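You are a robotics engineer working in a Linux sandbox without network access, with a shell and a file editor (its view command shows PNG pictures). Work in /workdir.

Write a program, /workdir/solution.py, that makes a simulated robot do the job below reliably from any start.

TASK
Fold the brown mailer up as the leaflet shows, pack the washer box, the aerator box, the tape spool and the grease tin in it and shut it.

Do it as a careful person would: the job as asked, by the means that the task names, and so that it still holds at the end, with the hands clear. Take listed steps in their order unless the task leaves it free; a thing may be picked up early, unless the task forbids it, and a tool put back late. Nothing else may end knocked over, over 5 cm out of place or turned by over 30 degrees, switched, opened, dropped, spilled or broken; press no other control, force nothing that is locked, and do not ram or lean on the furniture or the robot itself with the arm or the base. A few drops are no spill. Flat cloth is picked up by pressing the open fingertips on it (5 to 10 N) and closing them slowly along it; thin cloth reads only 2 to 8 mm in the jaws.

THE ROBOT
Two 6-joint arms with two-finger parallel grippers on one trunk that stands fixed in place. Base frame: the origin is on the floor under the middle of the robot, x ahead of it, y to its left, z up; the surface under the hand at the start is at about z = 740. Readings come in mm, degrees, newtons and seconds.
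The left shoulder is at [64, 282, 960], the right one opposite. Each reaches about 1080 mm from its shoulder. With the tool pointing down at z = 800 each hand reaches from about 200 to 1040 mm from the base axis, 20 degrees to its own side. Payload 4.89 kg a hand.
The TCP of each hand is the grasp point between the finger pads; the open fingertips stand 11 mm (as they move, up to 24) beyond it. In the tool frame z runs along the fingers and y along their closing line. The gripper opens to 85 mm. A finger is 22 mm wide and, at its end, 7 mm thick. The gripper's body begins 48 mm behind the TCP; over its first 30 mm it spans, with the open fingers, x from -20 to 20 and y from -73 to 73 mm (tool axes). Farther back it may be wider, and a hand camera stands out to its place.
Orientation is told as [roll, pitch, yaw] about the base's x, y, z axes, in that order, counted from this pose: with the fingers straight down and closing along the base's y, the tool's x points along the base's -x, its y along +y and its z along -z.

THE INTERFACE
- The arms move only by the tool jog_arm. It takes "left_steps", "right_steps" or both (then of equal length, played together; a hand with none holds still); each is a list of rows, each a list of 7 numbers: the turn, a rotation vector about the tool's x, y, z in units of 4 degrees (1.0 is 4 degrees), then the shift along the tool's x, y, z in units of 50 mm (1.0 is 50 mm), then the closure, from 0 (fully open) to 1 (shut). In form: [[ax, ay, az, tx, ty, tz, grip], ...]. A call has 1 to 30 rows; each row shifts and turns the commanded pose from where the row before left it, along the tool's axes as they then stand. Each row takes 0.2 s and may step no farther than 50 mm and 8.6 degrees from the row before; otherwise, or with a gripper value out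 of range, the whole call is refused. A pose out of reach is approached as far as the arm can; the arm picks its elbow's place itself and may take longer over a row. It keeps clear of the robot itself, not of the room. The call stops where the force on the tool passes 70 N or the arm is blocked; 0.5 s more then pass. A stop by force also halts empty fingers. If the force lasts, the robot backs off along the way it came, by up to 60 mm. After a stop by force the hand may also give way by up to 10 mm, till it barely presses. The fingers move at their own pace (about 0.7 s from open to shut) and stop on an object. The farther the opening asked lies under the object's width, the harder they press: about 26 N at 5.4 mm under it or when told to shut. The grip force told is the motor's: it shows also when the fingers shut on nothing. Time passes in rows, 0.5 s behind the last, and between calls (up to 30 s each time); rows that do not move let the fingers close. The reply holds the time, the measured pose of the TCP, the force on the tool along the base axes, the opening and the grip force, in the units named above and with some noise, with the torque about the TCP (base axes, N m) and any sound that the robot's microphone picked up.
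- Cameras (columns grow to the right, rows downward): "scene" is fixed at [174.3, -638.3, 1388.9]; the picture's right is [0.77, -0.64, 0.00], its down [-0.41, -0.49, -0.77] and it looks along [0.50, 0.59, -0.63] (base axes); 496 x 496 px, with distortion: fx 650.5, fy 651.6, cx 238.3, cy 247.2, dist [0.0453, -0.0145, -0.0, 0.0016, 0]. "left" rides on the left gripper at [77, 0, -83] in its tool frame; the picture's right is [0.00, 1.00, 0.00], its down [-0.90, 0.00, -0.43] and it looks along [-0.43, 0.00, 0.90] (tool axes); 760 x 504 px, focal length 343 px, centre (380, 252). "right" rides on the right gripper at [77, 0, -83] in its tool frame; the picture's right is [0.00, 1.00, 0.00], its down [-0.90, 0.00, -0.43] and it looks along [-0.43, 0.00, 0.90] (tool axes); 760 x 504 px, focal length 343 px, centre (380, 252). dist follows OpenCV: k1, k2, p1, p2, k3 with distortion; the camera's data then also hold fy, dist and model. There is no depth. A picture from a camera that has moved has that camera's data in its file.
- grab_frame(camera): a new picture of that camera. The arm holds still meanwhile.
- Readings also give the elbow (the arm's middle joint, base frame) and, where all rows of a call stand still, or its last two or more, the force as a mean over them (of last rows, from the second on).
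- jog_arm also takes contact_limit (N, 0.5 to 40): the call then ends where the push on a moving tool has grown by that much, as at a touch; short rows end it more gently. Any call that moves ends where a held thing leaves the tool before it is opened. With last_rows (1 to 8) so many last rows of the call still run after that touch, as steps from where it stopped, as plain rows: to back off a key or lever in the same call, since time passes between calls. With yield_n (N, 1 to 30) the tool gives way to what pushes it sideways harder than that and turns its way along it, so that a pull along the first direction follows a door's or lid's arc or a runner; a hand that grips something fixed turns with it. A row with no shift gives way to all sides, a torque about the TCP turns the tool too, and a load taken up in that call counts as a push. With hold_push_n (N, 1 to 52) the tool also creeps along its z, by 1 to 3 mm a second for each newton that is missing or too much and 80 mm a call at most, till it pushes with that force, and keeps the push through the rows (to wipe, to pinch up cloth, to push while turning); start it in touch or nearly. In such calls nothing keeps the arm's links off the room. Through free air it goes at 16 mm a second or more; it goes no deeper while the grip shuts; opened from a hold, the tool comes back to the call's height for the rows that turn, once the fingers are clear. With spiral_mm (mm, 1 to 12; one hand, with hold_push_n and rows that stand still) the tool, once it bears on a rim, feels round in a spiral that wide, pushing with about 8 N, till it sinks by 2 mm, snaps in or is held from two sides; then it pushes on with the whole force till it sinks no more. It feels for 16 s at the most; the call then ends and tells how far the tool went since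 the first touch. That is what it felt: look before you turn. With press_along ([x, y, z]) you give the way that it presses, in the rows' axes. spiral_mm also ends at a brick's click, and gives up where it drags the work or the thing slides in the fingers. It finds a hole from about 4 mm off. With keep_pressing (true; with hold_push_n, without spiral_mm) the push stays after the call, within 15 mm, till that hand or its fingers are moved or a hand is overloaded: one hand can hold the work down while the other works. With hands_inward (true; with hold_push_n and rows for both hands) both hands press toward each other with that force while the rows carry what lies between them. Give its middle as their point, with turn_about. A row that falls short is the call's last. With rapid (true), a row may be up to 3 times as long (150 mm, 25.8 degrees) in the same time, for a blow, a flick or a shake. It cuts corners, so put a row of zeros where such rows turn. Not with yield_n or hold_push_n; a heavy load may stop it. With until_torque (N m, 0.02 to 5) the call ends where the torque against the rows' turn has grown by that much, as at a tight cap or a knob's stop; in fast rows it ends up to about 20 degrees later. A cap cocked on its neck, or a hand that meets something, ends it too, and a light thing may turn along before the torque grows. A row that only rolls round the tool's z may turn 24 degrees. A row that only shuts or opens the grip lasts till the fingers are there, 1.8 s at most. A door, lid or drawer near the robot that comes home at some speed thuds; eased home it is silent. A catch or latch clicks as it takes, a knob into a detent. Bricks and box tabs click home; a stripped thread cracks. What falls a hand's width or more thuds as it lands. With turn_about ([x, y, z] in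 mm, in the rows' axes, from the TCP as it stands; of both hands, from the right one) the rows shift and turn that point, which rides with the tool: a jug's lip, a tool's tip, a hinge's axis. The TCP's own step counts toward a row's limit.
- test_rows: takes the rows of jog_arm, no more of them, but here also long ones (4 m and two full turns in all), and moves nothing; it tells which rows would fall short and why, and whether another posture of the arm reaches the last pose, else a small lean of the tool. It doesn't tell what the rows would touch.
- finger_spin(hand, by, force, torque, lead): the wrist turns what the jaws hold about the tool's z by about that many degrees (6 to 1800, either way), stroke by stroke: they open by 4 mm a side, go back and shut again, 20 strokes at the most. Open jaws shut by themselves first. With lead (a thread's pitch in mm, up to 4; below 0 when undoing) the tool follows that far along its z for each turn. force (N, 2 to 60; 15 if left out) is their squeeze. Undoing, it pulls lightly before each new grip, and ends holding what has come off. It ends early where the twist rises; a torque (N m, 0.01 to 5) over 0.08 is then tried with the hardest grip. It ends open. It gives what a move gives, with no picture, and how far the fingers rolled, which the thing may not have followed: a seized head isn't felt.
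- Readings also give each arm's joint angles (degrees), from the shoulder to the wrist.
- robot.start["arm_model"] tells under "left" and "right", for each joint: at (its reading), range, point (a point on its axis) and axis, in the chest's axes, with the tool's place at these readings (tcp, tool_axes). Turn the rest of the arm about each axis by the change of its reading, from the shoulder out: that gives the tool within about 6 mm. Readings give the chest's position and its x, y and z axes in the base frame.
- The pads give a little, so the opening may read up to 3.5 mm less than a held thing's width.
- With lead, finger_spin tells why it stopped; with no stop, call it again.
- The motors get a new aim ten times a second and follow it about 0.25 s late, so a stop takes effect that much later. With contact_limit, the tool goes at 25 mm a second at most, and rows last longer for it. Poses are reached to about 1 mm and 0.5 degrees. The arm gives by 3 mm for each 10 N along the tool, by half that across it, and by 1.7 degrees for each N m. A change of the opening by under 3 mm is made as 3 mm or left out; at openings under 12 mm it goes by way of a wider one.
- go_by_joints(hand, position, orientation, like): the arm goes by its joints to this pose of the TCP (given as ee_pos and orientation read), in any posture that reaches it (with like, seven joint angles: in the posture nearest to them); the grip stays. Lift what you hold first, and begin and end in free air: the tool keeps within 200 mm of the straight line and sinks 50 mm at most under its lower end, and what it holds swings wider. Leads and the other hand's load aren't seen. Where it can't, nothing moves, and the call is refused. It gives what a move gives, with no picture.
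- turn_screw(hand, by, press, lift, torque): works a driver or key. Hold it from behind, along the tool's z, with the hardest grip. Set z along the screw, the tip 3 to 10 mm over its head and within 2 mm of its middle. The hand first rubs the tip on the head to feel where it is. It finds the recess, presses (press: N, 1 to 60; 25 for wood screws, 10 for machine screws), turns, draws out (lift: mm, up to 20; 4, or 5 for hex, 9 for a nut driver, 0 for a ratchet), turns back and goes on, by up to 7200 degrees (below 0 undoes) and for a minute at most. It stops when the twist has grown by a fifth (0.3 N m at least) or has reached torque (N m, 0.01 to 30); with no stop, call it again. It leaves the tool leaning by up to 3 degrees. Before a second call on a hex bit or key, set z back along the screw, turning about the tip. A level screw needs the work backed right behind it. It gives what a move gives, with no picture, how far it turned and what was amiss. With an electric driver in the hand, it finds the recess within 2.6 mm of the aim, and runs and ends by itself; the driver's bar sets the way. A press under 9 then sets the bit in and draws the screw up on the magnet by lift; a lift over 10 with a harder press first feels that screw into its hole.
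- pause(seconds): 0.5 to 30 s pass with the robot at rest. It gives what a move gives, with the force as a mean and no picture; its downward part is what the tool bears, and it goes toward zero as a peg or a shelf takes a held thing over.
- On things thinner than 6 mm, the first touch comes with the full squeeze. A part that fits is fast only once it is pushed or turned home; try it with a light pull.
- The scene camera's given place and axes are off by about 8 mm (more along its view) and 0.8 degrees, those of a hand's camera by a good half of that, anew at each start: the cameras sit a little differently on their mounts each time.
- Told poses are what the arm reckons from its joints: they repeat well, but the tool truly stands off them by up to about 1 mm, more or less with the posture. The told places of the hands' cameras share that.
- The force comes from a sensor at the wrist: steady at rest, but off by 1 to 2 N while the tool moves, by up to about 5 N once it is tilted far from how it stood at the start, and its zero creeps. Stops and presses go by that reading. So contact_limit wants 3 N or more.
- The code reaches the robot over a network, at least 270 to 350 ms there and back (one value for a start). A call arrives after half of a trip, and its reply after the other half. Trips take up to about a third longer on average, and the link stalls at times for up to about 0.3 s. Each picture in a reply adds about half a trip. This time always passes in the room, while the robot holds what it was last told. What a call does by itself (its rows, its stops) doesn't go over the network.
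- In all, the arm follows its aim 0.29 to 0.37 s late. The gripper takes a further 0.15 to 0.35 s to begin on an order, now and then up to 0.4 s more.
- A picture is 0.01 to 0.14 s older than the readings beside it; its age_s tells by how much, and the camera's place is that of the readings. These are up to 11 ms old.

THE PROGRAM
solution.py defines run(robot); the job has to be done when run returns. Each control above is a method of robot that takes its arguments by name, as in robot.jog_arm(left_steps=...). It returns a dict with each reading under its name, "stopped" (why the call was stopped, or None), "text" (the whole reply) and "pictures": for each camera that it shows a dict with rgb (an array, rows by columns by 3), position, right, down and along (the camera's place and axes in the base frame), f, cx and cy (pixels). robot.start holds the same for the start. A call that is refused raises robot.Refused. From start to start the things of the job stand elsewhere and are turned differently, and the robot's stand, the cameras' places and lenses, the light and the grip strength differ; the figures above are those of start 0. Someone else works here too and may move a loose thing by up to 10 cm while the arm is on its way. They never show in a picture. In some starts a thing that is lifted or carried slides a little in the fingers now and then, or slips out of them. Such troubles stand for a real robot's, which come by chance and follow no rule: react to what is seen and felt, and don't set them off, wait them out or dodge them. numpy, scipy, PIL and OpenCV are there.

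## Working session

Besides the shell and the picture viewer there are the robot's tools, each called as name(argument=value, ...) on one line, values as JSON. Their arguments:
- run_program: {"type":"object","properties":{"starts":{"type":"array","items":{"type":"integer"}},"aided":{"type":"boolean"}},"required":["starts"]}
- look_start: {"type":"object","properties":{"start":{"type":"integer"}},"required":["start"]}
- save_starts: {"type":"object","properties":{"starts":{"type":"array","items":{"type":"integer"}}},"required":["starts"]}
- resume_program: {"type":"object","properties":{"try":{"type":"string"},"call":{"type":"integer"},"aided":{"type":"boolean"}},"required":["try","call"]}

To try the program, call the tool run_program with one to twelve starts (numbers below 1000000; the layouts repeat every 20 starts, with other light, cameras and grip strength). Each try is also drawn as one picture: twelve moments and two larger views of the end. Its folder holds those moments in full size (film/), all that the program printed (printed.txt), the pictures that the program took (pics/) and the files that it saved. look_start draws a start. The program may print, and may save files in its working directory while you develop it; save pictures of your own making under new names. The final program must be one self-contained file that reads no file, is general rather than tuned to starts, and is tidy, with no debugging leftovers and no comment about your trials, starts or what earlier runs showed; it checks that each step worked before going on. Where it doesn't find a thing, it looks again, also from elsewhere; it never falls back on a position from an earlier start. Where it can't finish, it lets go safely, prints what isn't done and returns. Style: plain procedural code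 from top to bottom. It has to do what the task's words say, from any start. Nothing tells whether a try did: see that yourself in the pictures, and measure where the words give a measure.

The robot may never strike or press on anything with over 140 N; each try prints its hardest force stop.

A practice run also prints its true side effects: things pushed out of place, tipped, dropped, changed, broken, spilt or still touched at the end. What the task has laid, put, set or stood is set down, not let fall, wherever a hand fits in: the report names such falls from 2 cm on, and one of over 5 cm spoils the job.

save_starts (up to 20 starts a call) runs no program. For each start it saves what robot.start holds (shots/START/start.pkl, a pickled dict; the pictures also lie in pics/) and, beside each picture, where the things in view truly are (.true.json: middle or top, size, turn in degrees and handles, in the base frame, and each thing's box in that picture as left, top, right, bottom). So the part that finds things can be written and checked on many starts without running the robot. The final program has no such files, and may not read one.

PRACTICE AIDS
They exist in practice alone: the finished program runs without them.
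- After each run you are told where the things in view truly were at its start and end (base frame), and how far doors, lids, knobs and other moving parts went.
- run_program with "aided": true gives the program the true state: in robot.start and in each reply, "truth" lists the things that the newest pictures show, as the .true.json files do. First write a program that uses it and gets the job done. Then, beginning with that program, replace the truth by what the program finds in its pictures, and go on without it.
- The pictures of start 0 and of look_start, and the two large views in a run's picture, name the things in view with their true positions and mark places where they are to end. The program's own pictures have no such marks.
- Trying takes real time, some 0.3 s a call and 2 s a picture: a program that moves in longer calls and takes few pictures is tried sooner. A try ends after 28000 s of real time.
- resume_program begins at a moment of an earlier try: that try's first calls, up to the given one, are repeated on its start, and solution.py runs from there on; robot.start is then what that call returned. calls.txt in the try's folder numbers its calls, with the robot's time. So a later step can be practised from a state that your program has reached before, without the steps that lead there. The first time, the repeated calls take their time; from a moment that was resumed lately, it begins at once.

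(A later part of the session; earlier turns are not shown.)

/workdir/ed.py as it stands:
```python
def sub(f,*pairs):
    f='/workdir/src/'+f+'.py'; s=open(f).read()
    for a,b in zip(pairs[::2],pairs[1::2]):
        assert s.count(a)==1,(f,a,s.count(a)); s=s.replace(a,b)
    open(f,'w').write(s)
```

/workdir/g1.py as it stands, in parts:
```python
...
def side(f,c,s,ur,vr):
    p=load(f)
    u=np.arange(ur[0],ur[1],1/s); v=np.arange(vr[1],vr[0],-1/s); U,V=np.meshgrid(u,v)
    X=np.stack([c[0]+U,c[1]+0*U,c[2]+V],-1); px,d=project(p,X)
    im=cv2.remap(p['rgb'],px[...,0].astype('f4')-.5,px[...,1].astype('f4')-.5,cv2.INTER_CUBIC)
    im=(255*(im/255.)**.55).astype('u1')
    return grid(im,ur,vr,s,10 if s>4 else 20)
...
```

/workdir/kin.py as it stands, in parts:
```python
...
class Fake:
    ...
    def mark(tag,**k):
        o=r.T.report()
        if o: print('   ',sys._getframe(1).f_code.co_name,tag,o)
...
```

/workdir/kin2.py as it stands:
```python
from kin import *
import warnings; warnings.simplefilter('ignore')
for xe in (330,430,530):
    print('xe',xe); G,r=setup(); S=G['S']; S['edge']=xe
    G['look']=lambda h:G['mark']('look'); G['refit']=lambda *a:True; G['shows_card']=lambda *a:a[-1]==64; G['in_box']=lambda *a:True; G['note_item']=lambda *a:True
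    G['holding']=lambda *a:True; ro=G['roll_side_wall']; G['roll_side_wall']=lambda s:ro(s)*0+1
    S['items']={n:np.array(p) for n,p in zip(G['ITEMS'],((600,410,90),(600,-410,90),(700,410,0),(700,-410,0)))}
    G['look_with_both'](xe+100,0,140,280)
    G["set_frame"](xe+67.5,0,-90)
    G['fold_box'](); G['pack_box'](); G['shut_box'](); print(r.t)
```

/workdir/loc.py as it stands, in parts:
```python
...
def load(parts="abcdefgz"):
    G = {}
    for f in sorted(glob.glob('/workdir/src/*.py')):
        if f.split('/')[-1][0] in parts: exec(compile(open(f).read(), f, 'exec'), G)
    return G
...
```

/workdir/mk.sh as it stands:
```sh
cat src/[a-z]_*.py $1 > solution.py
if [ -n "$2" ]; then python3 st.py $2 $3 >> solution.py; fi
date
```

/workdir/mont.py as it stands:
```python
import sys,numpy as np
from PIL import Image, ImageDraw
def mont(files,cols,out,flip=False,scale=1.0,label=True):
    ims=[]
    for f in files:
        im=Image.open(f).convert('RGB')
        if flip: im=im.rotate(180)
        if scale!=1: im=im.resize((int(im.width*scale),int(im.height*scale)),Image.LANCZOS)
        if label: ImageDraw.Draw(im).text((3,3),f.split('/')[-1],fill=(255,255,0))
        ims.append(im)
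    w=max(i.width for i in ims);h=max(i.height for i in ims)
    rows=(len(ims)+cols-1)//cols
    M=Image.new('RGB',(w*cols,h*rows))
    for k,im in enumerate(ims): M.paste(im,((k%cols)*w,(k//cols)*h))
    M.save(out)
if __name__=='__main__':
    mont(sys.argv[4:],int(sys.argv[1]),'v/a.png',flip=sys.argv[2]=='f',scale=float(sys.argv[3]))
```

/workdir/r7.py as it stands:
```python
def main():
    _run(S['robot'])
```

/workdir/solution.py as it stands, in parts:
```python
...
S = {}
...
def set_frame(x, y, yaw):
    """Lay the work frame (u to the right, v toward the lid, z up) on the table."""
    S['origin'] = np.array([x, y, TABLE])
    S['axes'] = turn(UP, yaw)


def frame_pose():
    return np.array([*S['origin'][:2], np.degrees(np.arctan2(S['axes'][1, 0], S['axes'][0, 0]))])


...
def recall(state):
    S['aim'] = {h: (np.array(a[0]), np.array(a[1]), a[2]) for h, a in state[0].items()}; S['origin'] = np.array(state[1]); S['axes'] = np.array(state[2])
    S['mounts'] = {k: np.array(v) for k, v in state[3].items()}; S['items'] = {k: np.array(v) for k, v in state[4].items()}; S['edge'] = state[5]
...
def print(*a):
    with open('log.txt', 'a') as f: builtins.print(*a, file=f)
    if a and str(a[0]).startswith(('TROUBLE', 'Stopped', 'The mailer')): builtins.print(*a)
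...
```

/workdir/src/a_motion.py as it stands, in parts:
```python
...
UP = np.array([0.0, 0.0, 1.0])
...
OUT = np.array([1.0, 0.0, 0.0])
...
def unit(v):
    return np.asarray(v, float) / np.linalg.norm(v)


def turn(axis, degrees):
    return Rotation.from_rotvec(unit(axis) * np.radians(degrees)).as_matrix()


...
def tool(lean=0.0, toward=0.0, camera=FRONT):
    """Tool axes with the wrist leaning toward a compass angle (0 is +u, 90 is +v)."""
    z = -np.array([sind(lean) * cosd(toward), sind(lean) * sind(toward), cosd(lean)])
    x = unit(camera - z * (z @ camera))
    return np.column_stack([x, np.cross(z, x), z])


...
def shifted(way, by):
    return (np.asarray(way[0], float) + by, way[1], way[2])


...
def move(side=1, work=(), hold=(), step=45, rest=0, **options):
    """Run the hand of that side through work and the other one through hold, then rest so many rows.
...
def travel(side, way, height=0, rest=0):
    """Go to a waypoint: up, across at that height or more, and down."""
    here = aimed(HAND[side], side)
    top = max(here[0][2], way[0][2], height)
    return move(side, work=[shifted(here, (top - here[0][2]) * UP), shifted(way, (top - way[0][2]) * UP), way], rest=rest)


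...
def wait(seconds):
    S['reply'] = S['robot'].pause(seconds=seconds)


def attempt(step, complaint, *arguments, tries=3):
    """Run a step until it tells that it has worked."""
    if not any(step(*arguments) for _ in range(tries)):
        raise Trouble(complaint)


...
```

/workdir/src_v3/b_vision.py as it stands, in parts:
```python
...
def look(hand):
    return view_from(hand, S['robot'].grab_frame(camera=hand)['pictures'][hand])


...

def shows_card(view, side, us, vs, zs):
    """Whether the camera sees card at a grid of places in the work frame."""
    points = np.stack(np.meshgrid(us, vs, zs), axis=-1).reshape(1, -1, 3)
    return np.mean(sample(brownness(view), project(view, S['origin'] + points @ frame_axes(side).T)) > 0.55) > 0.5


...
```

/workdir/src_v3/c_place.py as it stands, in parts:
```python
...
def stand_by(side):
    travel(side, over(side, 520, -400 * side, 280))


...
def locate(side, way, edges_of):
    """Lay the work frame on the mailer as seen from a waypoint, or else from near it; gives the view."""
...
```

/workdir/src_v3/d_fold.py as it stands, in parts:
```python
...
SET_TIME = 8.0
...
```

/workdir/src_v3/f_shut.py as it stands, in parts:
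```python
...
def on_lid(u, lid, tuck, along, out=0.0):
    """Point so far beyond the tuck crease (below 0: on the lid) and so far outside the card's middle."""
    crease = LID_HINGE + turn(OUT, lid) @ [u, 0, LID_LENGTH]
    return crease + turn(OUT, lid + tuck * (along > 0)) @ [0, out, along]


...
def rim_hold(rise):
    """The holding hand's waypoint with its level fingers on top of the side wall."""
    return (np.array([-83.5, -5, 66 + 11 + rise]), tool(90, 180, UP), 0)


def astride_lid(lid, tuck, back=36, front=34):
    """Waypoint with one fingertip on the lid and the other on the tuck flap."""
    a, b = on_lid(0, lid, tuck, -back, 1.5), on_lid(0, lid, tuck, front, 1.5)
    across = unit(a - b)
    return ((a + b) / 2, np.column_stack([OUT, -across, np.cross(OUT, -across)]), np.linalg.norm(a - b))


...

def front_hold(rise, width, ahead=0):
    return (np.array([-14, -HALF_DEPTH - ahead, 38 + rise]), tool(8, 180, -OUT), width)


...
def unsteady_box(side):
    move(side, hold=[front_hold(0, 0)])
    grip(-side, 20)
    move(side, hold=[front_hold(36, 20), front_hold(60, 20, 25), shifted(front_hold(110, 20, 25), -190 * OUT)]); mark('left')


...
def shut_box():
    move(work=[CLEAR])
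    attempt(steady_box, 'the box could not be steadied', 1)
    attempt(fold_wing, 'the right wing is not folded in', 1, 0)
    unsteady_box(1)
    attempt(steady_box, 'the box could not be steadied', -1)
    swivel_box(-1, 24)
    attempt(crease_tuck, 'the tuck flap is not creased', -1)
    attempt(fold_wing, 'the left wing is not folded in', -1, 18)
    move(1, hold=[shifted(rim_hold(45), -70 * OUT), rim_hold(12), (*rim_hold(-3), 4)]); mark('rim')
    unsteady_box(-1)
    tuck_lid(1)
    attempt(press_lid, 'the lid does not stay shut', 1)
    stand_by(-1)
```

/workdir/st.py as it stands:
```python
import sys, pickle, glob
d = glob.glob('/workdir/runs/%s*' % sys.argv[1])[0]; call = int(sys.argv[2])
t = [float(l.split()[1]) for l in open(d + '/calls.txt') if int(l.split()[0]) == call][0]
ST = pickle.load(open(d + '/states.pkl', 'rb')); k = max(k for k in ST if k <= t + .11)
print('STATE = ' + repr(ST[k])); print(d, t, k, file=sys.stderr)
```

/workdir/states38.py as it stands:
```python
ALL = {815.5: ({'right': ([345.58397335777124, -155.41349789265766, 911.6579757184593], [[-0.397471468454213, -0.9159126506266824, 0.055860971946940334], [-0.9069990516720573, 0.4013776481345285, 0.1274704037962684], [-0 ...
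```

```bash
cd /workdir && python3 - <<'E'
from ed import sub
sub('b_vision','''def shows_card(''','''def foot_edges(view, pose):
    """The edges on which the box stands, as seen from its front right."""
    foot = np.array([(-90, -58, 0), (90, -58, 0), (90, 58, 0)], float)
    return np.stack([foot[:-1], foot[1:]], axis=1)


def shows_card(''')
s=open('src/f_shut.py').read()
a=s.index('def astride_lid'); b=s.index('def front_hold')
s=s[:a]+'''def astride_lid(lid, tuck):
    """Waypoint with one fingertip on the face of the lid and the other on the face of the tuck flap."""
    a, b = on_lid(0, lid, tuck, -np.interp(tuck, [70, 119], [16, 36]), 1.5), on_lid(0, lid, tuck, 34, 1.5)
    across = unit(a - b)
    return ((a + b) / 2, np.column_stack([OUT, -across, np.cross(OUT, -across)]), np.linalg.norm(a - b))


def finger_on_lid(lid, lean, width):
    """Waypoint with the rear fingertip on the lid, the wrist leaning forward by lean."""
    axes = turn(OUT, lean) @ tool(camera=OUT)
    return (on_lid(0, lid, 0, -36, 1.5) + axes[:, 1] * width / 2, axes, width)


def tuck_lid():
    """While the left hand holds the box down, swing the lid over with its flap bent under, behind the front wall."""
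    move(hold=[shifted(rim_hold(45), -70 * OUT), rim_hold(12), (*rim_hold(-6), 4)]); mark('rim')
    start = astride_lid(0, 70)
    travel(1, shifted(start, -70 * start[1][:, 2]))
    move(work=[shifted(start, -20 * start[1][:, 2]), (*start, 5)]); mark('ready')
    move(work=[astride_lid(a, np.interp(a, [0, 45], [70, 119])) for a in np.linspace(0, 69, 28)], rest=1); mark('69')
    move(work=[finger_on_lid(70, lean, width) for lean, width in zip(np.linspace(30, 5, 6), np.linspace(44, 66, 6))], rest=1); mark('70')
    move(hold=[rim_hold(4), shifted(rim_hold(15), -50 * OUT)])


def close_lid():
    """Tuck the lid in and press it home till its crease has set; gives whether it then lies flat, seen from the side."""
    tuck_lid()
    move(work=[finger_on_lid(a, 0, 66) for a in np.linspace(73, 95, 7)], rest=1); mark('home')
    wait(SET_TIME)
    move(work=[(*shifted(finger_on_lid(90, 0, 66), 15 * UP), 4), shifted(finger_on_lid(90, 0, 66), 100 * UP)]); mark('free')
    stand_by(1)
    view = look('left'); mark('looked')
    if shows_card(view, 1, 40, (-40, -20, 30), 64) and not shows_card(view, 1, 78, (-46, -40, -34), 79):
        return True
    locate(1, ((170, -120, 150), tool(), 85), foot_edges)
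    return False


'''+s[b:]
s=s.replace('''    move(1, hold=[shifted(rim_hold(45), -70 * OUT), rim_hold(12), (*rim_hold(-3), 4)]); mark('rim')
    unsteady_box(-1)
    tuck_lid(1)
    attempt(press_lid, 'the lid does not stay shut', 1)
''','''    unsteady_box(-1)
    attempt(close_lid, 'the lid does not stay shut')
''')
open('src/f_shut.py','w').write(s)
E
python3 kin2.py 2>&1 | cut -c1-200 | tail -60; cat kin.py
```

```text
    take_front_wall pinched 2.9 gap 58
    leave_front_wall left gap 58
    take_front_wall astride gap 58
    take_front_wall pinched 2.9 gap 58
    leave_front_wall left gap 58
    take_front_wall astride gap 58
    take_front_wall pinched 2.9 gap 58
    leave_front_wall left gap 58
    fold_wing free  r:step 30
    fold_wing free  l:step 25
    tuck_lid rim  l:low 29
    tuck_lid ready  l:low 29
    tuck_lid 69  l:low 29
    tuck_lid 70  l:low 29
    close_lid home  l:low 39
610.0000000000045
xe 430
    take_front_wall astride gap 58
    take_front_wall pinched 2.9 gap 58
    leave_front_wall left gap 58
    take_front_wall astride gap 58
    take_front_wall pinched 2.9 gap 58
    leave_front_wall left gap 58
    take_front_wall astride gap 58
    take_front_wall pinched 2.9 gap 58
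    leave_front_wall left gap 58
    fold_wing free  r:step 30
    fold_wing free  l:step 25
    tuck_lid rim  l:low 29
    tuck_lid ready  l:low 29
    tuck_lid 69  l:low 29
    tuck_lid 70  l:low 29
    close_lid home  l:low 39
608.4000000000045
xe 530
    raise_back_wall tilted  r:stretched 41
    raise_back_wall under  r:stretched 43
    raise_back_wall held  r:stretched 44
    raise_back_wall over  r:stretched 43
    raise_back_wall free  r:stretched 43
    take_front_wall astride gap 58
    take_front_wall pinched 2.9 gap 58
    leave_front_wall left gap 58
    take_front_wall astride gap 58
    take_front_wall pinched 2.9 gap 58
    leave_front_wall left gap 58
    nudge_back_wall nudged  r:stretched 47
    take_front_wall astride gap 58
    take_front_wall pinched 2.9 gap 58
    leave_front_wall left gap 58
    fold_wing free  r:step 27
    crease_tuck astride  l:stretched 27
    fold_wing ready  l:stretched 46
    fold_wing free  l:step 23
    tuck_lid rim  l:low 29
    tuck_lid ready  l:low 29 r:stretched 23 r:step 29
    tuck_lid 69  l:low 29 r:stretched 46
    tuck_lid 70  l:low 29
    close_lid home  l:low 39
608.8000000000045
import sys, numpy as np, loc, arm, pickle
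from scipy.spatial.transform import Rotation as Rot
class Fake:
    def __init__(s):
        s.start=pickle.load(open('/workdir/shots/0/start.pkl','rb')); s.T=arm.Track(); s.t=0
        s.cmd={h:[np.array(s.start[h+'_ee_pos'],float),Rot.from_euler('xyz',s.start[h+'_orientation'],degrees=True).as_matrix()*[-1,1,-1],85] for h in ('left','right')}
    def reply(s):
        r=dict(stopped=None,text='heard: click',time=s.t)
        for h,(p,R,w) in s.cmd.items(): r.update({h+'_ee_pos':p,h+'_orientation':Rot.from_matrix(R*[-1,1,-1]).as_euler('xyz',degrees=True),h+'_opening':max(w,2.9),h+'_ft_force':[0,0,0]})
        return r
    def jog_arm(s,left_steps=None,right_steps=None,**k):
        st={h:v for h,v in (('left',left_steps),('right',right_steps)) if v}
        for i in range(len(next(iter(st.values())))):
            for h,v in st.items():
                p,R,w=s.cmd[h]; r=np.array(v[i]); assert np.linalg.norm(r[3:6])<=1.0001 and np.linalg.norm(r[:3])*4<=8.6,(h,r)
                s.cmd[h]=[p+R@r[3:6]*50,R@Rot.from_rotvec(r[:3]*4,degrees=True).as_matrix(),85*(1-r[6])]
            s.T.step(s.cmd); s.t+=.2
        s.t+=1.1; return s.reply()
    def pause(s,seconds): s.t+=seconds; return s.reply()
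def setup():
    G=loc.load('abcdefg'); r=Fake(); G['begin'](r); G['HOLD']=8; G['BW_TOP']=158
    def mark(tag,**k):
        o=r.T.report()
        if o: print('   ',sys._getframe(1).f_code.co_name,tag,o)
    G['mark']=mark; return G,r
if __name__=='__main__':
  for xe,x in ((330,500),(430,520),(530,600)):
    print('xe',xe); G,r=setup(); G['look_with_both'].__globals__['look']=lambda h:None
    G['look_with_both'](xe+100,0,140,280); G['mark']('look')
    G['set_frame'](xe+69,0,-90)
    G['raise_back_wall'](); G['raise_front_wall']()
    c=G['carry_box']; G['carry_box']=lambda s,_:c(s,x)
    G['fold_sides'](); G['leave_front_wall'](-1,90); G['move'](-1,work=[G['CLEAR']]); G['shut_box'](); print(r.t)
```

```bash
cd /workdir && python3 - <<'E'
from ed import sub
sub('f_shut','''    travel(1, shifted(start, -70 * start[1][:, 2]))
    move(work=[shifted(start, -20 * start[1][:, 2]), (*start, 5)]); mark('ready')
''','''    travel(1, shifted(start, -20 * start[1][:, 2]), 235)
    move(work=[start], step=5); mark('ready')
''')
E
python3 kin2.py 2>&1 | cut -c1-200 | tail -7
cat > r9.py <<'E'
def main():
    t = S['reply']['time']; recall(ALL[min(ALL, key=lambda k: abs(k - t))]); side = 1
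    mark('start')
    move(hold=[rim_hold(4), shifted(rim_hold(15), -50 * OUT)])
    f = frame_pose()
    locate(1, ((170, -120, 150), tool(), 85), foot_edges); set_frame(*f)
    print(close_lid())
    locate(1, ((170, -120, 150), tool(), 85), foot_edges)
    print(close_lid())
E
cat src/[a-z]_*.py states38.py r9.py > solution.py
```

```text
    fold_wing free  l:step 23
    tuck_lid rim  l:low 29
    tuck_lid ready  l:low 29 r:stretched 34 r:step 22
    tuck_lid 69  l:low 29 r:stretched 46
    tuck_lid 70  l:low 29
    close_lid home  l:low 39
608.6000000000045
```

resume_program(try="038_start66", call=334, aided=true)

```text
start 66: the program ran to its end; ended at 902 s after 27 calls; force stops 0; side effects: none; picture: runs/040_start66/film.png
truly, at the start (base frame, mm): brown mailer middle [542.0, 30.0, 741.0], turned 125.0 degrees; washer box middle [525.0, 336.0, 749.0], turned 104.0 degrees; brown mailer inside top [539.0, 27.0, 743.0], turned 125.0 degrees; aerator box middle [424.0, -352.0, 749.0], turned -123.0 degrees; tape spool middle [399.0, 278.0, 748.0], turned -19.0 degrees; grease tin middle [591.0, -259.0, 748.0], turned -134.0 degrees; brown mailer right front ear middle [550.0, 169.0, 741.0], turned to -0.0 degrees (shut 90.0, open 0.0); brown mailer left back ear middle [534.0, -110.0, 741.0], turned to 0.0 degrees (shut 90.0, open 0.0); brown mailer left inner wall middle [650.0, -126.0, 741.0], turned to 0.0 degrees (shut 90.0, open 0.0); brown mailer left wall top middle [630.0, -98.0, 741.0], turned to 0.0 degrees (shut 90.0, open 0.0); brown mailer front wall middle [614.0, 80.0, 741.0], turned to 0.0 degrees (shut 90.0, open 0.0); brown mailer left lid wing middle [456.0, -152.0, 741.0], turned to 0.0 degrees (shut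 90.0, open 0.0); brown mailer right outer wall middle [474.0, 128.0, 741.0], turned to -0.0 degrees (shut 90.0, open 0.0); brown mailer right wall top middle [454.0, 157.0, 741.0], turned to 0.0 degrees (shut 90.0, open 0.0); brown mailer left outer wall middle [610.0, -69.0, 741.0], turned to -0.0 degrees (shut 90.0, open 0.0); brown mailer right inner wall middle [434.0, 185.0, 741.0], turned to 0.0 degrees (shut 90.0, open 0.0)
truly, at the end (base frame, mm): brown mailer left wall top middle [538.0, 81.0, 804.0], turned to 93.3 degrees (shut 90.0, open 0.0); brown mailer left outer wall middle [539.0, 84.0, 773.0], turned to 89.6 degrees (shut 90.0, open 0.0); brown mailer left inner wall middle [536.0, 77.0, 773.0], turned to 86.0 degrees (shut 90.0, open 0.0); brown mailer left lid wing middle [535.0, 72.0, 779.0], turned to 92.7 degrees (shut 90.0, open 0.0); brown mailer lid middle [504.0, 2.0, 802.0], turned to 91.5 degrees (shut 90.0, open 0.0); brown mailer tuck flap middle [454.0, 24.0, 772.0], turned to 88.1 degrees (shut 90.0, open 0.0); brown mailer front wall middle [451.0, 26.0, 773.0], turned to 89.4 degrees (shut 90.0, open 0.0); brown mailer back wall middle [554.0, -20.0, 773.0], turned to 90.9 degrees (shut 90.0, open 0.0); brown mailer right lid wing middle [474.0, -67.0, 779.0], turned to 93.1 degrees (shut 90.0, open 0.0); brown mailer right wall top middle [469.0, -75.0, 804.0], turned to 93.0 degrees (shut 90.0, open 0.0); brown mailer right inner wall middle [470.0, -72.0, 773.0], turned to 86.4 degrees (shut 90.0, open 0.0); brown mailer right outer wall middle [468.0, -78.0, 773.0], turned to 89.6 degrees (shut 90.0, open 0.0); mailer leaflet middle [910.0, 10.0, 873.0], turned -89.0 degrees
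truly, parts that move: brown mailer right front ear turns from 90 (shut) to 0 (open) degrees: -0 at the start, -0 to 89.5 on the way, 89.5 at the end; brown mailer left back ear turns from 90 (shut) to 0 (open) degrees: 0 at the start, 0 to 0 on the way, 0 at the end; brown mailer left inner wall turns from 90 (shut) to 0 (open) degrees: 0 at the start, 0 to 86.1 on the way, 86 at the end; brown mailer left wall top turns from 90 (shut) to 0 (open) degrees: 0 at the start, 0 to 93.3 on the way, 93.3 at the end; brown mailer front wall turns from 90 (shut) to 0 (open) degrees: 0 at the start, 0 to 89.9 on the way, 89.4 at the end; brown mailer left lid wing turns from 90 (shut) to 0 (open) degrees: 0 at the start, 0 to 92.8 on the way, 92.7 at the end; brown mailer right outer wall turns from 90 (shut) to 0 (open) degrees: -0 at the start, -0 to 89.6 on the way, 89.6 at the end; brown mailer right wall top turns from 90 (shut) to 0 (open) degrees: 0 at the start, 0 to 93 on the way, 93 at the end
```

```bash
cd /workdir; cat runs/040_start66/log.txt | cut -c1-220; ls runs/040_start66/pics | tail -12
```

```text
815.5 start    lF[1 -5 8]e3 BW=89 FW=90 LFE=90 LIW=86 LLW=93 LOW=90 LWT=93 RWT=93 TF=60 | -0 -1 y-0.3 t0
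821.0 refit 1.00 by [1.  1.9 0.2]  (504 4 -113) err 1 2 0.5
824.2 rim      lF[-0 -5 18]e6 RLW=93 | -0 -1 y-0.3 t0
830.4 ready    lF[-1 -4 18]e6 rF[1 0 2]e2 L=2 TF=66 | -0 0 y-0.3 t0
837.3 69       lF[-0 -4 18]e6 rF[-1 -2 4]e2 L=66 RIW=86 TF=116 | -0 0 y-0.3 t0
839.7 70       lF[-0 -5 18]e6 rF[2 2 3]e2 TF=104 | -0 0 y-0.3 t0
843.8 home     lF[-0 -5 -0]e2 rF[2 0 6]e3 L=91 TF=88 | -1 -1 y-0.3 t0
855.3 free     lF[-0 -5 0]e2  | -1 -1 y-0.3 t0
859.1 looked   lF[-0 -4 0]e2 BW=91 | -1 -1 y-0.3 t0
True
863.4 refit 1.00 by [0.9 1.8 0.1]  (504 4 -114) err 1 1 0.4
866.6 rim      lF[-0 -4 19]e6 RFE=90 | 1 -1 y-0.4 t0
872.8 ready    lF[-0 -5 19]e6  | 1 -1 y-0.4 t0
879.5 69       lF[-1 -4 19]e6  | 1 -1 y-0.4 t0
881.9 70       lF[-1 -4 19]e6  | 1 -1 y-0.4 t0
886.2 home     lF[0 -5 -0]e2 rF[2 0 5]e3  | 1 -1 y-0.4 t0
897.7 free     lF[0 -4 -0]e2  | 1 -1 y-0.4 t0
901.5 looked   lF[-0 -4 -0]e2  | 1 -1 y-0.4 t0
True
389_right.json
389_right.png
401_left.json
401_left.png
403_right.json
403_right.png
414_left.json
414_left.png
```

```bash
cd /workdir && python3 mont.py 2 4 0.7 runs/040_start66/pics/{389_right,403_right,414_left}.png runs/040_start66/film/11*.png; sh mk.sh r7.py
```

```text
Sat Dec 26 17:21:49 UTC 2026
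```

View /workdir/v/a.png

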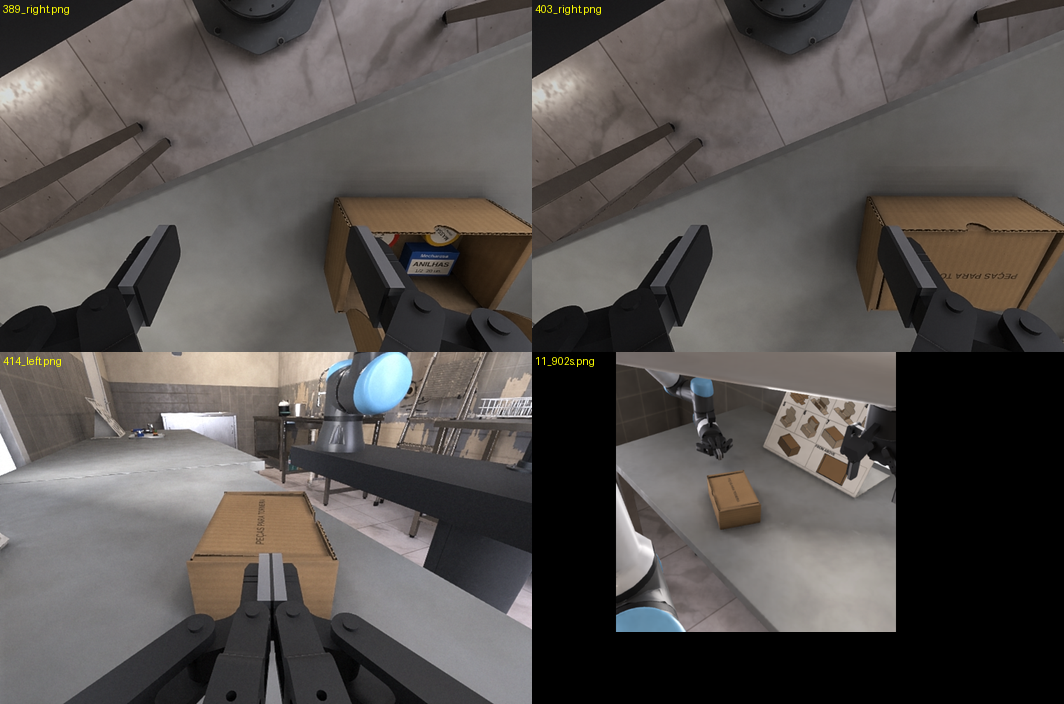

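```bash
cd /workdir && for s in 66 72 77 60 67 69 70 75; do echo == $s; grep -E "slid|ENDED|missed|calibrated|edge|STOP|pressed|shut |area" runs/038_start$s/log.txt | grep -v "Stopped" | cut -c1-125 | awk '{ if ($0 ~ /area/) {a=a" "$(NF>0?0:0)} else print }' | grep -vE "pressed 6[3-6]|shut 9\.[0-9]" ; done
```

```text
== 66
 45.0 calibrated 0.96 [[-1.6, 1.4, 0.3, -0.4, -0.1, 0.2], [-0.1, -4.1, -3.0, -0.2, 0.2, -0.4]]  (541 31 125) err -1 1 -0.1
 45.0 edge 329.5  | -30 542 y-145.0 t0
157.4 slid     lF[-0 3 4]e2 rF[-1 -4 8]e2  | 508 82 y-177.0 t0
189.9 slid     rF[1 -1 2]e0  | 447 -1 y-99.0 t0 STOP stopped in row 11 (right hand): the force on the tool passed
191.5 MOVE ENDED stopped in row 3 (left hand): the force on the tool passed its limit at 70 N (the readings are from after th
194.5 slid     lF[3 2 6]e2 rF[-4 -3 8]e2  | 439 0 y-92.0 t0
211.2 slid     lF[3 0 5]e2 rF[4 0 6]e3  | 398 -1 y-90.0 t0
== 72
 43.7 calibrated 0.98 [[-1.0, 0.2, 4.9, 0.1, 0.5, 0.2], [-2.8, -3.7, -0.8, 0.2, 0.1, 0.1]]  (504 53 258) err -0 0 -0.0
 43.7 edge 331.0  | -53 504 y-12.0 t0
127.0 slid     lF[3 3 6]e3 rF[-2 -4 8]e2  | 442 0 y-92.0 t0
143.3 slid     lF[3 0 6]e3 rF[4 -1 6]e3  | 400 -1 y-90.0 t0
== 77
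 46.0 calibrated 0.97 [[-0.9, -2.1, 4.8, 0.1, -0.4, -0.0], [1.9, 3.4, -5.2, 0.5, -0.1, -0.2]]  (555 -9 160) err 1 -0 -0.0
 46.0 edge 331.0  | 9 554 y-110.0 t0
164.9 slid     lF[2 5 10]e2 rF[-2 -3 7]e3  | 509 82 y-178.0 t0
199.1 slid     lF[4 1 9]e3 rF[-3 -5 7]e3  | 441 -2 y-92.0 t0
216.8 slid     lF[4 0 8]e3 rF[2 1 5]e3  | 399 -2 y-90.0 t0
852.1 MOVE ENDED stopped in row 4 (right hand): the force on the tool passed its limit at 74 N (the readings are from after t
852.1 home     lF[1 -5 0]e0 rF[-0 -1 7]e0 L=28 TF=101 | -8 -50 y-2.7 t5 STOP stopped in row 4 (right hand): the force on the 
== 60
 44.7 calibrated 0.95 [[-0.0, -4.5, -5.8, -0.2, -0.0, -0.5], [1.4, 6.5, -2.7, 0.2, 0.5, -0.3]]  (656 5 193) err -1 -1 -0.3
 44.7 edge 479.3  | -6 657 y-77.0 t0
 82.0 missed    | -6 657 y-77.0 t0
159.2 slid     lF[3 1 6]e3 rF[-5 -5 10]e3  | 592 -1 y-92.0 t0
176.1 slid     lF[4 -0 5]e3 rF[3 0 7]e4  | 547 -2 y-90.0 t0
== 67
 45.2 calibrated 0.96 [[2.9, 3.2, -5.0, 0.3, 0.2, 0.1], [-0.5, 0.8, -4.1, 0.2, 0.1, -0.4]]  (739 196 45) err 1 1 0.3
 45.2 edge 482.5  | -195 738 y135.0 t0
 62.9 missed    | -195 738 y135.0 t0
144.3 slid     lF[-1 5 8]e2 rF[1 -6 9]e3  | 660 -83 y-2.0 t0
177.8 slid     lF[-3 4 7]e3 rF[4 -3 7]e3  | 594 0 y-88.0 t0
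194.8 slid     lF[5 1 6]e3 rF[4 0 7]e3  | 550 1 y-90.0 t0
== 69
 44.9 calibrated 0.97 [[-3.1, 2.1, -9.5, -0.0, 0.2, 0.5], [0.6, -1.3, -0.5, 0.2, 0.0, 0.2]]  (591 -41 137) err 0 -1 -0.1
 44.9 edge 380.5  | 40 591 y-133.0 t0
159.0 slid     lF[-0 2 4]e3 rF[-3 -3 7]e2  | 559 83 y-177.0 t0
192.5 slid     lF[2 1 3]e2 rF[-3 -3 7]e2  | 492 0 y-92.0 t0
209.6 slid     lF[2 0 3]e3 rF[3 0 5]e2  | 447 -1 y-90.0 t0
== 70
 43.2 calibrated 0.96 [[-4.5, 1.6, -2.0, -0.9, -0.2, -0.5], [-0.3, -2.8, 2.6, -0.2, 0.5, -0.1]]  (620 70 216) err -0 -0 0.2
 43.2 edge 430.8  | -70 620 y-54.0 t0
151.9 slid     lF[4 3 8]e2 rF[-5 -4 10]e3  | 542 0 y-93.0 t0
168.0 slid     lF[4 -1 7]e2 rF[4 -1 7]e3  | 498 -1 y-90.0 t0
== 75
 46.2 calibrated 0.96 [[2.6, -1.8, -4.6, 0.1, 0.3, 0.1], [3.6, 5.3, 2.5, -0.1, 0.2, -0.6]]  (716 -15 216) err 0 0 -0.5
 46.2 edge 430.5  | 15 716 y-54.0 t0
 87.0 missed    | 15 716 y-54.0 t0
164.7 slid     lF[4 2 6]e3 rF[-0 -2 2]e2  | 541 1 y-92.0 t0
182.3 slid     lF[3 -1 4]e2 rF[3 -0 3]e2  | 497 0 y-90.0 t0
```

```bash
cd /workdir && python3 - <<'E'
import json,glob
for s in range(20):
    out=None
    for f in sorted(glob.glob('shots/%d/**/*.true.json'%s,recursive=True)):
        d=json.load(open(f)); d=d if isinstance(d,list) else d.get('things',d)
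        for t in d:
            if 'leaflet' in t['name']: out=t
            if t['name']=='brown mailer': m=t
    print(s, out and (out['centre'],out.get('size'),out['yaw']), m['centre'][:2])
E
grep -h "edge " runs/*/log.txt | head -0; grep -E "slid|ENDED" runs/038_start66/log.txt | cut -c1-330; grep -c "force on the tool passed" runs/03[0-8]*/log.txt
```

```text
0 None [657.0, 6.0]
1 None [659.0, -92.0]
2 None [721.0, 132.0]
3 None [641.0, 78.0]
4 None [561.0, 174.0]
5 None [505.0, 31.0]
6 None [542.0, 30.0]
7 None [738.0, 195.0]
8 None [531.0, -25.0]
9 None [591.0, -40.0]
10 None [620.0, 70.0]
11 None [555.0, -45.0]
12 None [504.0, 53.0]
13 None [619.0, -80.0]
14 None [521.0, 36.0]
15 None [716.0, -15.0]
16 None [566.0, 129.0]
17 None [554.0, -9.0]
18 None [599.0, -7.0]
19 None [674.0, 83.0]
157.4 slid     lF[-0 3 4]e2 rF[-1 -4 8]e2  | 508 82 y-177.0 t0
189.9 slid     rF[1 -1 2]e0  | 447 -1 y-99.0 t0 STOP stopped in row 11 (right hand): the force on the tool passed
191.5 MOVE ENDED stopped in row 3 (left hand): the force on the tool passed its limit at 70 N (the readings are from after the stop); the commanded pose is now the measured one []
194.5 slid     lF[3 2 6]e2 rF[-4 -3 8]e2  | 439 0 y-92.0 t0
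211.2 slid     lF[3 0 5]e2 rF[4 0 6]e3  | 398 -1 y-90.0 t0
runs/030_start46/log.txt:0
runs/031_start46/log.txt:0
runs/032_start46/log.txt:0
runs/033_start46/log.txt:0
runs/034_start46/log.txt:0
runs/035_start42/log.txt:0
runs/036_start42/log.txt:0
runs/037_start33/log.txt:0
runs/037_start46/log.txt:0
runs/038_start60/log.txt:0
runs/038_start66/log.txt:2
runs/038_start67/log.txt:0
runs/038_start69/log.txt:0
runs/038_start70/log.txt:0
runs/038_start72/log.txt:0
runs/038_start75/log.txt:0
runs/038_start77/log.txt:2
```

```bash
cd /workdir && for r in 030 031 032 033 034 037; do echo == $r; grep -E "slid|ENDED" runs/${r}_start46/log.txt | cut -c1-170 | head -24; done
```

```text
== 030
== 031
== 032
== 033
== 034
== 037
150.3 slid     lF[2 -2 3]e0 rF[2 -3 5]e0  | 558 16 y124.0 t0 STOP stopped in row 8 (right hand): the force on the tool changed
152.4 slid     rF[2 -1 4]e0  | 557 17 y124.0 t0 STOP stopped in row 5 (left hand): the force on the tool changed 
154.4 slid     lF[2 -2 4]e0 rF[3 -2 5]e0  | 555 20 y124.0 t0 STOP stopped in row 5 (left hand): the force on the tool changed 
156.5 slid     rF[2 -2 4]e0  | 550 23 y124.0 t0 STOP stopped in row 5 (right hand): the force on the tool changed
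158.7 slid     lF[2 -3 5]e0 rF[3 -3 5]e0  | 548 26 y124.0 t0 STOP stopped in row 5 (left hand): the force on the tool changed 
160.6 slid     lF[1 -2 1]e0 rF[2 -1 3]e0  | 546 27 y124.0 t0 STOP stopped in row 5 (left hand): the force on the tool changed 
177.8 slid     lF[3 -3 5]e0  | 555 19 y124.0 t0 STOP stopped in row 6 (left hand): the force on the tool changed 
179.9 slid     rF[2 -1 4]e0  | 551 24 y124.0 t0 STOP stopped in row 5 (left hand): the force on the tool changed 
182.0 slid     lF[2 -4 5]e0  | 555 21 y123.0 t0 STOP stopped in row 6 (right hand): the force on the tool changed
184.1 slid     lF[1 -2 1]e0 rF[2 -2 5]e0  | 551 24 y124.0 t0 STOP stopped in row 5 (left hand): the force on the tool changed 
186.0 slid     lF[3 -3 5]e0 rF[2 -1 3]e0  | 552 23 y123.0 t0 STOP stopped in row 5 (right hand): the force on the tool changed
187.9 slid     lF[0 -2 1]e0 rF[3 -3 4]e0  | 549 25 y123.0 t0 STOP stopped in row 4 (left hand): the force on the tool changed 
205.1 slid     lF[2 -3 5]e0  | 558 18 y123.0 t0 STOP stopped in row 6 (left hand): the force on the tool changed 
207.0 slid     rF[2 -2 4]e0  | 556 20 y123.0 t0 STOP stopped in row 4 (left hand): the force on the tool changed 
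209.0 slid     lF[2 -4 6]e0  | 554 21 y123.0 t0 STOP stopped in row 5 (left hand): the force on the tool changed 
210.8 slid     lF[1 -1 2]e0 rF[2 -3 4]e0  | 554 22 y123.0 t0 STOP stopped in row 5 (left hand): the force on the tool changed 
212.7 slid     lF[2 -4 5]e0  | 554 22 y123.0 t0 STOP stopped in row 4 (left hand): the force on the tool changed 
214.5 slid     lF[1 -2 1]e0 rF[2 -3 5]e0  | 554 22 y123.0 t0 STOP stopped in row 5 (left hand): the force on the tool changed 
231.5 slid     lF[1 -4 5]e0  | 558 18 y122.0 t0 STOP stopped in row 5 (right hand): the force on the tool changed
233.4 slid     rF[2 -2 4]e0  | 558 19 y123.0 t0 STOP stopped in row 4 (left hand): the force on the tool changed 
235.3 slid     lF[2 -3 5]e0  | 558 19 y123.0 t0 STOP stopped in row 4 (left hand): the force on the tool changed 
237.1 slid     lF[1 -2 2]e0 rF[3 -3 5]e0  | 558 19 y123.0 t0 STOP stopped in row 5 (left hand): the force on the tool changed 
239.0 slid     lF[2 -4 5]e0  | 558 19 y123.0 t0 STOP stopped in row 4 (left hand): the force on the tool changed 
240.8 slid     lF[0 -2 1]e0 rF[2 -2 5]e0  | 558 20 y123.0 t0 STOP stopped in row 4 (left hand): the force on the tool changed 
```

View /workdir/runs/038_start66/film/05_200s.png

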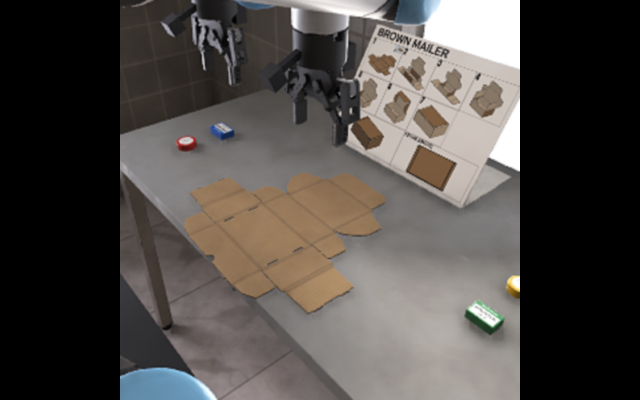

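run_program(starts=[81,82,83,84,85,88,91,93,94,96,98,99], aided=true)

```text
start 81: the program ran to its end; ended at 831 s after 331 calls; force stops 0; side effects: none; picture: runs/041_start81/film.png
truly, at the start (base frame, mm): brown mailer middle [659.0, -92.0, 741.0], turned -46.0 degrees; washer box middle [672.0, 330.0, 749.0], turned 125.0 degrees; brown mailer inside top [662.0, -89.0, 743.0], turned -46.0 degrees; aerator box middle [563.0, -309.0, 749.0], turned -151.0 degrees; tape spool middle [826.0, 315.0, 748.0], turned -116.0 degrees; grease tin middle [735.0, -338.0, 748.0], turned 155.0 degrees; brown mailer right front ear middle [672.0, -231.0, 741.0], turned to -0.0 degrees (shut 90.0, open 0.0); brown mailer front wall middle [596.0, -152.0, 741.0], turned to 0.0 degrees (shut 90.0, open 0.0); brown mailer left front ear middle [521.0, -72.0, 741.0], turned to -0.0 degrees (shut 90.0, open 0.0); brown mailer right outer wall middle [742.0, -179.0, 741.0], turned to -0.0 degrees (shut 90.0, open 0.0); brown mailer right wall top middle [766.0, -204.0, 741.0], turned to 0.0 degrees (shut 90.0, open 0.0); brown mailer right inner wall middle [789.0, -229.0, 741.0], turned to 0.0 degrees (shut 90.0, open 0.0); brown mailer left lid wing middle [717.0, 101.0, 741.0], turned to 0.0 degrees (shut 90.0, open 0.0); brown mailer left outer wall middle [577.0, -5.0, 741.0], turned to -0.0 degrees (shut 90.0, open 0.0); brown mailer left back ear middle [646.0, 48.0, 741.0], turned to 0.0 degrees (shut 90.0, open 0.0); brown mailer tuck flap middle [846.0, 85.0, 741.0], turned to -0.0 degrees (shut 90.0, open 0.0)
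truly, at the end (base frame, mm): brown mailer right wall top middle [531.0, -77.0, 805.0], turned to 88.4 degrees (shut 90.0, open 0.0); brown mailer left wall top middle [599.0, 79.0, 804.0], turned to 92.9 degrees (shut 90.0, open 0.0); brown mailer right outer wall middle [529.0, -80.0, 773.0], turned to 89.6 degrees (shut 90.0, open 0.0); brown mailer right inner wall middle [532.0, -73.0, 774.0], turned to 91.0 degrees (shut 90.0, open 0.0); brown mailer left outer wall middle [600.0, 82.0, 773.0], turned to 89.6 degrees (shut 90.0, open 0.0); brown mailer right lid wing middle [536.0, -68.0, 779.0], turned to 93.8 degrees (shut 90.0, open 0.0); brown mailer left lid wing middle [596.0, 70.0, 779.0], turned to 93.3 degrees (shut 90.0, open 0.0)
truly, parts that move: brown mailer right front ear turns from 90 (shut) to 0 (open) degrees: -0 at the start, -0 to 143.6 on the way, 89.5 at the end; brown mailer front wall turns from 90 (shut) to 0 (open) degrees: 0 at the start, -3.6 to 130.6 on the way, 89.3 at the end; brown mailer left front ear turns from 90 (shut) to 0 (open) degrees: -0 at the start, -0 to 151.5 on the way, 89.5 at the end; brown mailer right outer wall turns from 90 (shut) to 0 (open) degrees: -0 at the start, -0 to 90.4 on the way, 89.6 at the end; brown mailer right wall top turns from 90 (shut) to 0 (open) degrees: 0 at the start, 0 to 99.3 on the way, 88.4 at the end; brown mailer right inner wall turns from 90 (shut) to 0 (open) degrees: 0 at the start, 0 to 109 on the way, 91 at the end; brown mailer left lid wing turns from 90 (shut) to 0 (open) degrees: 0 at the start, -0.2 to 160.6 on the way, 93.3 at the end; brown mailer left outer wall turns from 90 (shut) to 0 (open) degrees: -0 at the start, -0.1 to 90.4 on the way, 89.6 at the end
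The mailer is folded, packed and shut.

start 82: the program ran to its end; ended at 815 s after 342 calls; force stops 0; side effects: none; picture: runs/041_start82/film.png
truly, at the start (base frame, mm): brown mailer middle [721.0, 132.0, 741.0], turned -14.0 degrees; washer box middle [584.0, 259.0, 749.0], turned 75.0 degrees; brown mailer inside top [722.0, 136.0, 743.0], turned -14.0 degrees; aerator box middle [617.0, -89.0, 749.0], turned -120.0 degrees; tape spool middle [929.0, 355.0, 748.0], turned 174.0 degrees; grease tin middle [664.0, -362.0, 748.0], turned -175.0 degrees; brown mailer left lid wing middle [665.0, 325.0, 741.0], turned to 0.0 degrees (shut 90.0, open 0.0); brown mailer left back ear middle [635.0, 242.0, 741.0], turned to 0.0 degrees (shut 90.0, open 0.0); brown mailer left inner wall middle [537.0, 177.0, 741.0], turned to -0.0 degrees (shut 90.0, open 0.0); brown mailer left wall top middle [570.0, 169.0, 741.0], turned to -0.0 degrees (shut 90.0, open 0.0); brown mailer left outer wall middle [604.0, 161.0, 741.0], turned to -0.0 degrees (shut 90.0, open 0.0); brown mailer lid middle [763.0, 301.0, 741.0], turned to -0.0 degrees (shut 90.0, open 0.0); brown mailer tuck flap middle [783.0, 381.0, 741.0], turned to -0.0 degrees (shut 90.0, open 0.0); brown mailer back wall middle [742.0, 217.0, 741.0], turned to -0.0 degrees (shut 90.0, open 0.0); brown mailer left front ear middle [593.0, 74.0, 741.0], turned to -0.0 degrees (shut 90.0, open 0.0); brown mailer right lid wing middle [860.0, 277.0, 741.0], turned to 0.0 degrees (shut 90.0, open 0.0)
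truly, at the end (base frame, mm): brown mailer right wall top middle [581.0, -81.0, 804.0], turned to 93.2 degrees (shut 90.0, open 0.0); brown mailer right outer wall middle [580.0, -84.0, 773.0], turned to 89.6 degrees (shut 90.0, open 0.0); brown mailer right inner wall middle [583.0, -78.0, 773.0], turned to 86.2 degrees (shut 90.0, open 0.0); brown mailer right lid wing middle [586.0, -73.0, 779.0], turned to 94.2 degrees (shut 90.0, open 0.0); brown mailer left wall top middle [653.0, 74.0, 805.0], turned to 88.0 degrees (shut 90.0, open 0.0); brown mailer left outer wall middle [654.0, 77.0, 773.0], turned to 89.6 degrees (shut 90.0, open 0.0); brown mailer left lid wing middle [650.0, 65.0, 779.0], turned to 92.0 degrees (shut 90.0, open 0.0)
truly, parts that move: brown mailer left lid wing turns from 90 (shut) to 0 (open) degrees: 0 at the start, -0.3 to 158.6 on the way, 92 at the end; brown mailer left back ear turns from 90 (shut) to 0 (open) degrees: 0 at the start, -26.7 to 142.6 on the way, 89.5 at the end; brown mailer left inner wall turns from 90 (shut) to 0 (open) degrees: -0 at the start, -0 to 107.9 on the way, 91.3 at the end; brown mailer left wall top turns from 90 (shut) to 0 (open) degrees: -0 at the start, -0 to 99.5 on the way, 88 at the end; brown mailer left outer wall turns from 90 (shut) to 0 (open) degrees: -0 at the start, -0.1 to 90.4 on the way, 89.6 at the end; brown mailer lid turns from 90 (shut) to 0 (open) degrees: -0 at the start, -4 to 91.3 on the way, 91.3 at the end; brown mailer tuck flap turns from 90 (shut) to 0 (open) degrees: -0 at the start, -0.1 to 116.1 on the way, 88.2 at the end; brown mailer back wall turns from 90 (shut) to 0 (open) degrees: -0 at the start, -0.4 to 147.4 on the way, 91.1 at the end
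The mailer is folded, packed and shut.

start 83: the program ran to its end; ended at 684 s after 293 calls; force stops 2, the hardest at 70 N; side effects: none; picture: runs/041_start83/film.png
truly, at the start (base frame, mm): brown mailer middle [641.0, 78.0, 741.0], turned -102.0 degrees; washer box middle [686.0, 454.0, 749.0], turned 126.0 degrees; brown mailer inside top [645.0, 78.0, 743.0], turned -102.0 degrees; aerator box middle [596.0, -211.0, 749.0], turned -140.0 degrees; tape spool middle [823.0, 238.0, 748.0], turned -137.0 degrees; grease tin middle [699.0, -226.0, 748.0], turned -153.0 degrees; brown mailer right inner wall middle [601.0, -106.0, 741.0], turned to 0.0 degrees (shut 90.0, open 0.0); brown mailer right wall top middle [608.0, -73.0, 741.0], turned to 0.0 degrees (shut 90.0, open 0.0); brown mailer right outer wall middle [616.0, -39.0, 741.0], turned to -0.0 degrees (shut 90.0, open 0.0); brown mailer right front ear middle [533.0, -11.0, 741.0], turned to -0.0 degrees (shut 90.0, open 0.0); brown mailer right back ear middle [703.0, -48.0, 741.0], turned to 0.0 degrees (shut 90.0, open 0.0); brown mailer front wall middle [556.0, 97.0, 741.0], turned to 0.0 degrees (shut 90.0, open 0.0); brown mailer left inner wall middle [682.0, 263.0, 741.0], turned to 0.0 degrees (shut 90.0, open 0.0); brown mailer left front ear middle [580.0, 204.0, 741.0], turned to -0.0 degrees (shut 90.0, open 0.0); brown mailer left wall top middle [674.0, 230.0, 741.0], turned to 0.0 degrees (shut 90.0, open 0.0); brown mailer left outer wall middle [667.0, 196.0, 741.0], turned to -0.0 degrees (shut 90.0, open 0.0)
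truly, at the end (base frame, mm): brown mailer middle [544.0, -4.0, 798.0], turned -89.0 degrees; brown mailer inside top [546.0, -4.0, 794.0], turned -89.0 degrees; tape spool middle [602.0, 409.0, 748.0], turned -137.0 degrees; grease tin middle [602.0, -408.0, 748.0], turned -152.0 degrees; brown mailer right outer wall middle [578.0, -92.0, 798.0], turned to 89.6 degrees (shut 90.0, open 0.0); brown mailer left outer wall middle [574.0, 85.0, 798.0], turned to 89.6 degrees (shut 90.0, open 0.0); brown mailer right inner wall middle [577.0, -85.0, 798.0], turned to 85.3 degrees (shut 90.0, open 0.0); brown mailer right lid wing middle [661.0, -102.0, 760.0], turned to -0.0 degrees (shut 90.0, open 0.0); brown mailer left lid wing middle [658.0, 98.0, 760.0], turned to -0.1 degrees (shut 90.0, open 0.0); brown mailer front wall middle [575.0, -4.0, 855.0], turned to 90.0 degrees (shut 90.0, open 0.0)
truly, parts that move: brown mailer right inner wall turns from 90 (shut) to 0 (open) degrees: 0 at the start, 0 to 110.1 on the way, 85.3 at the end; brown mailer right wall top turns from 90 (shut) to 0 (open) degrees: 0 at the start, 0 to 98.9 on the way, 94 at the end; brown mailer right outer wall turns from 90 (shut) to 0 (open) degrees: -0 at the start, -0 to 90.4 on the way, 89.6 at the end; brown mailer right front ear turns from 90 (shut) to 0 (open) degrees: -0 at the start, -0 to 145.1 on the way, 89.5 at the end; brown mailer right back ear turns from 90 (shut) to 0 (open) degrees: 0 at the start, -25.3 to 147.9 on the way, 89.5 at the end; brown mailer front wall turns from 90 (shut) to 0 (open) degrees: 0 at the start, -3.5 to 132.2 on the way, 90 at the end; brown mailer left inner wall turns from 90 (shut) to 0 (open) degrees: 0 at the start, 0 to 109.2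 on the way, 86.5 at the end; brown mailer left front ear turns from 90 (shut) to 0 (open) degrees: -0 at the start, -0 to 149.8 on the way, 89.5 at the end
Stopped: the aerator box is not to be seen. Not done: pack the items, shut the mailer.

start 84: the program ran to its end; ended at 820 s after 317 calls; force stops 1, the hardest at 70 N; side effects: none; picture: runs/041_start84/film.png
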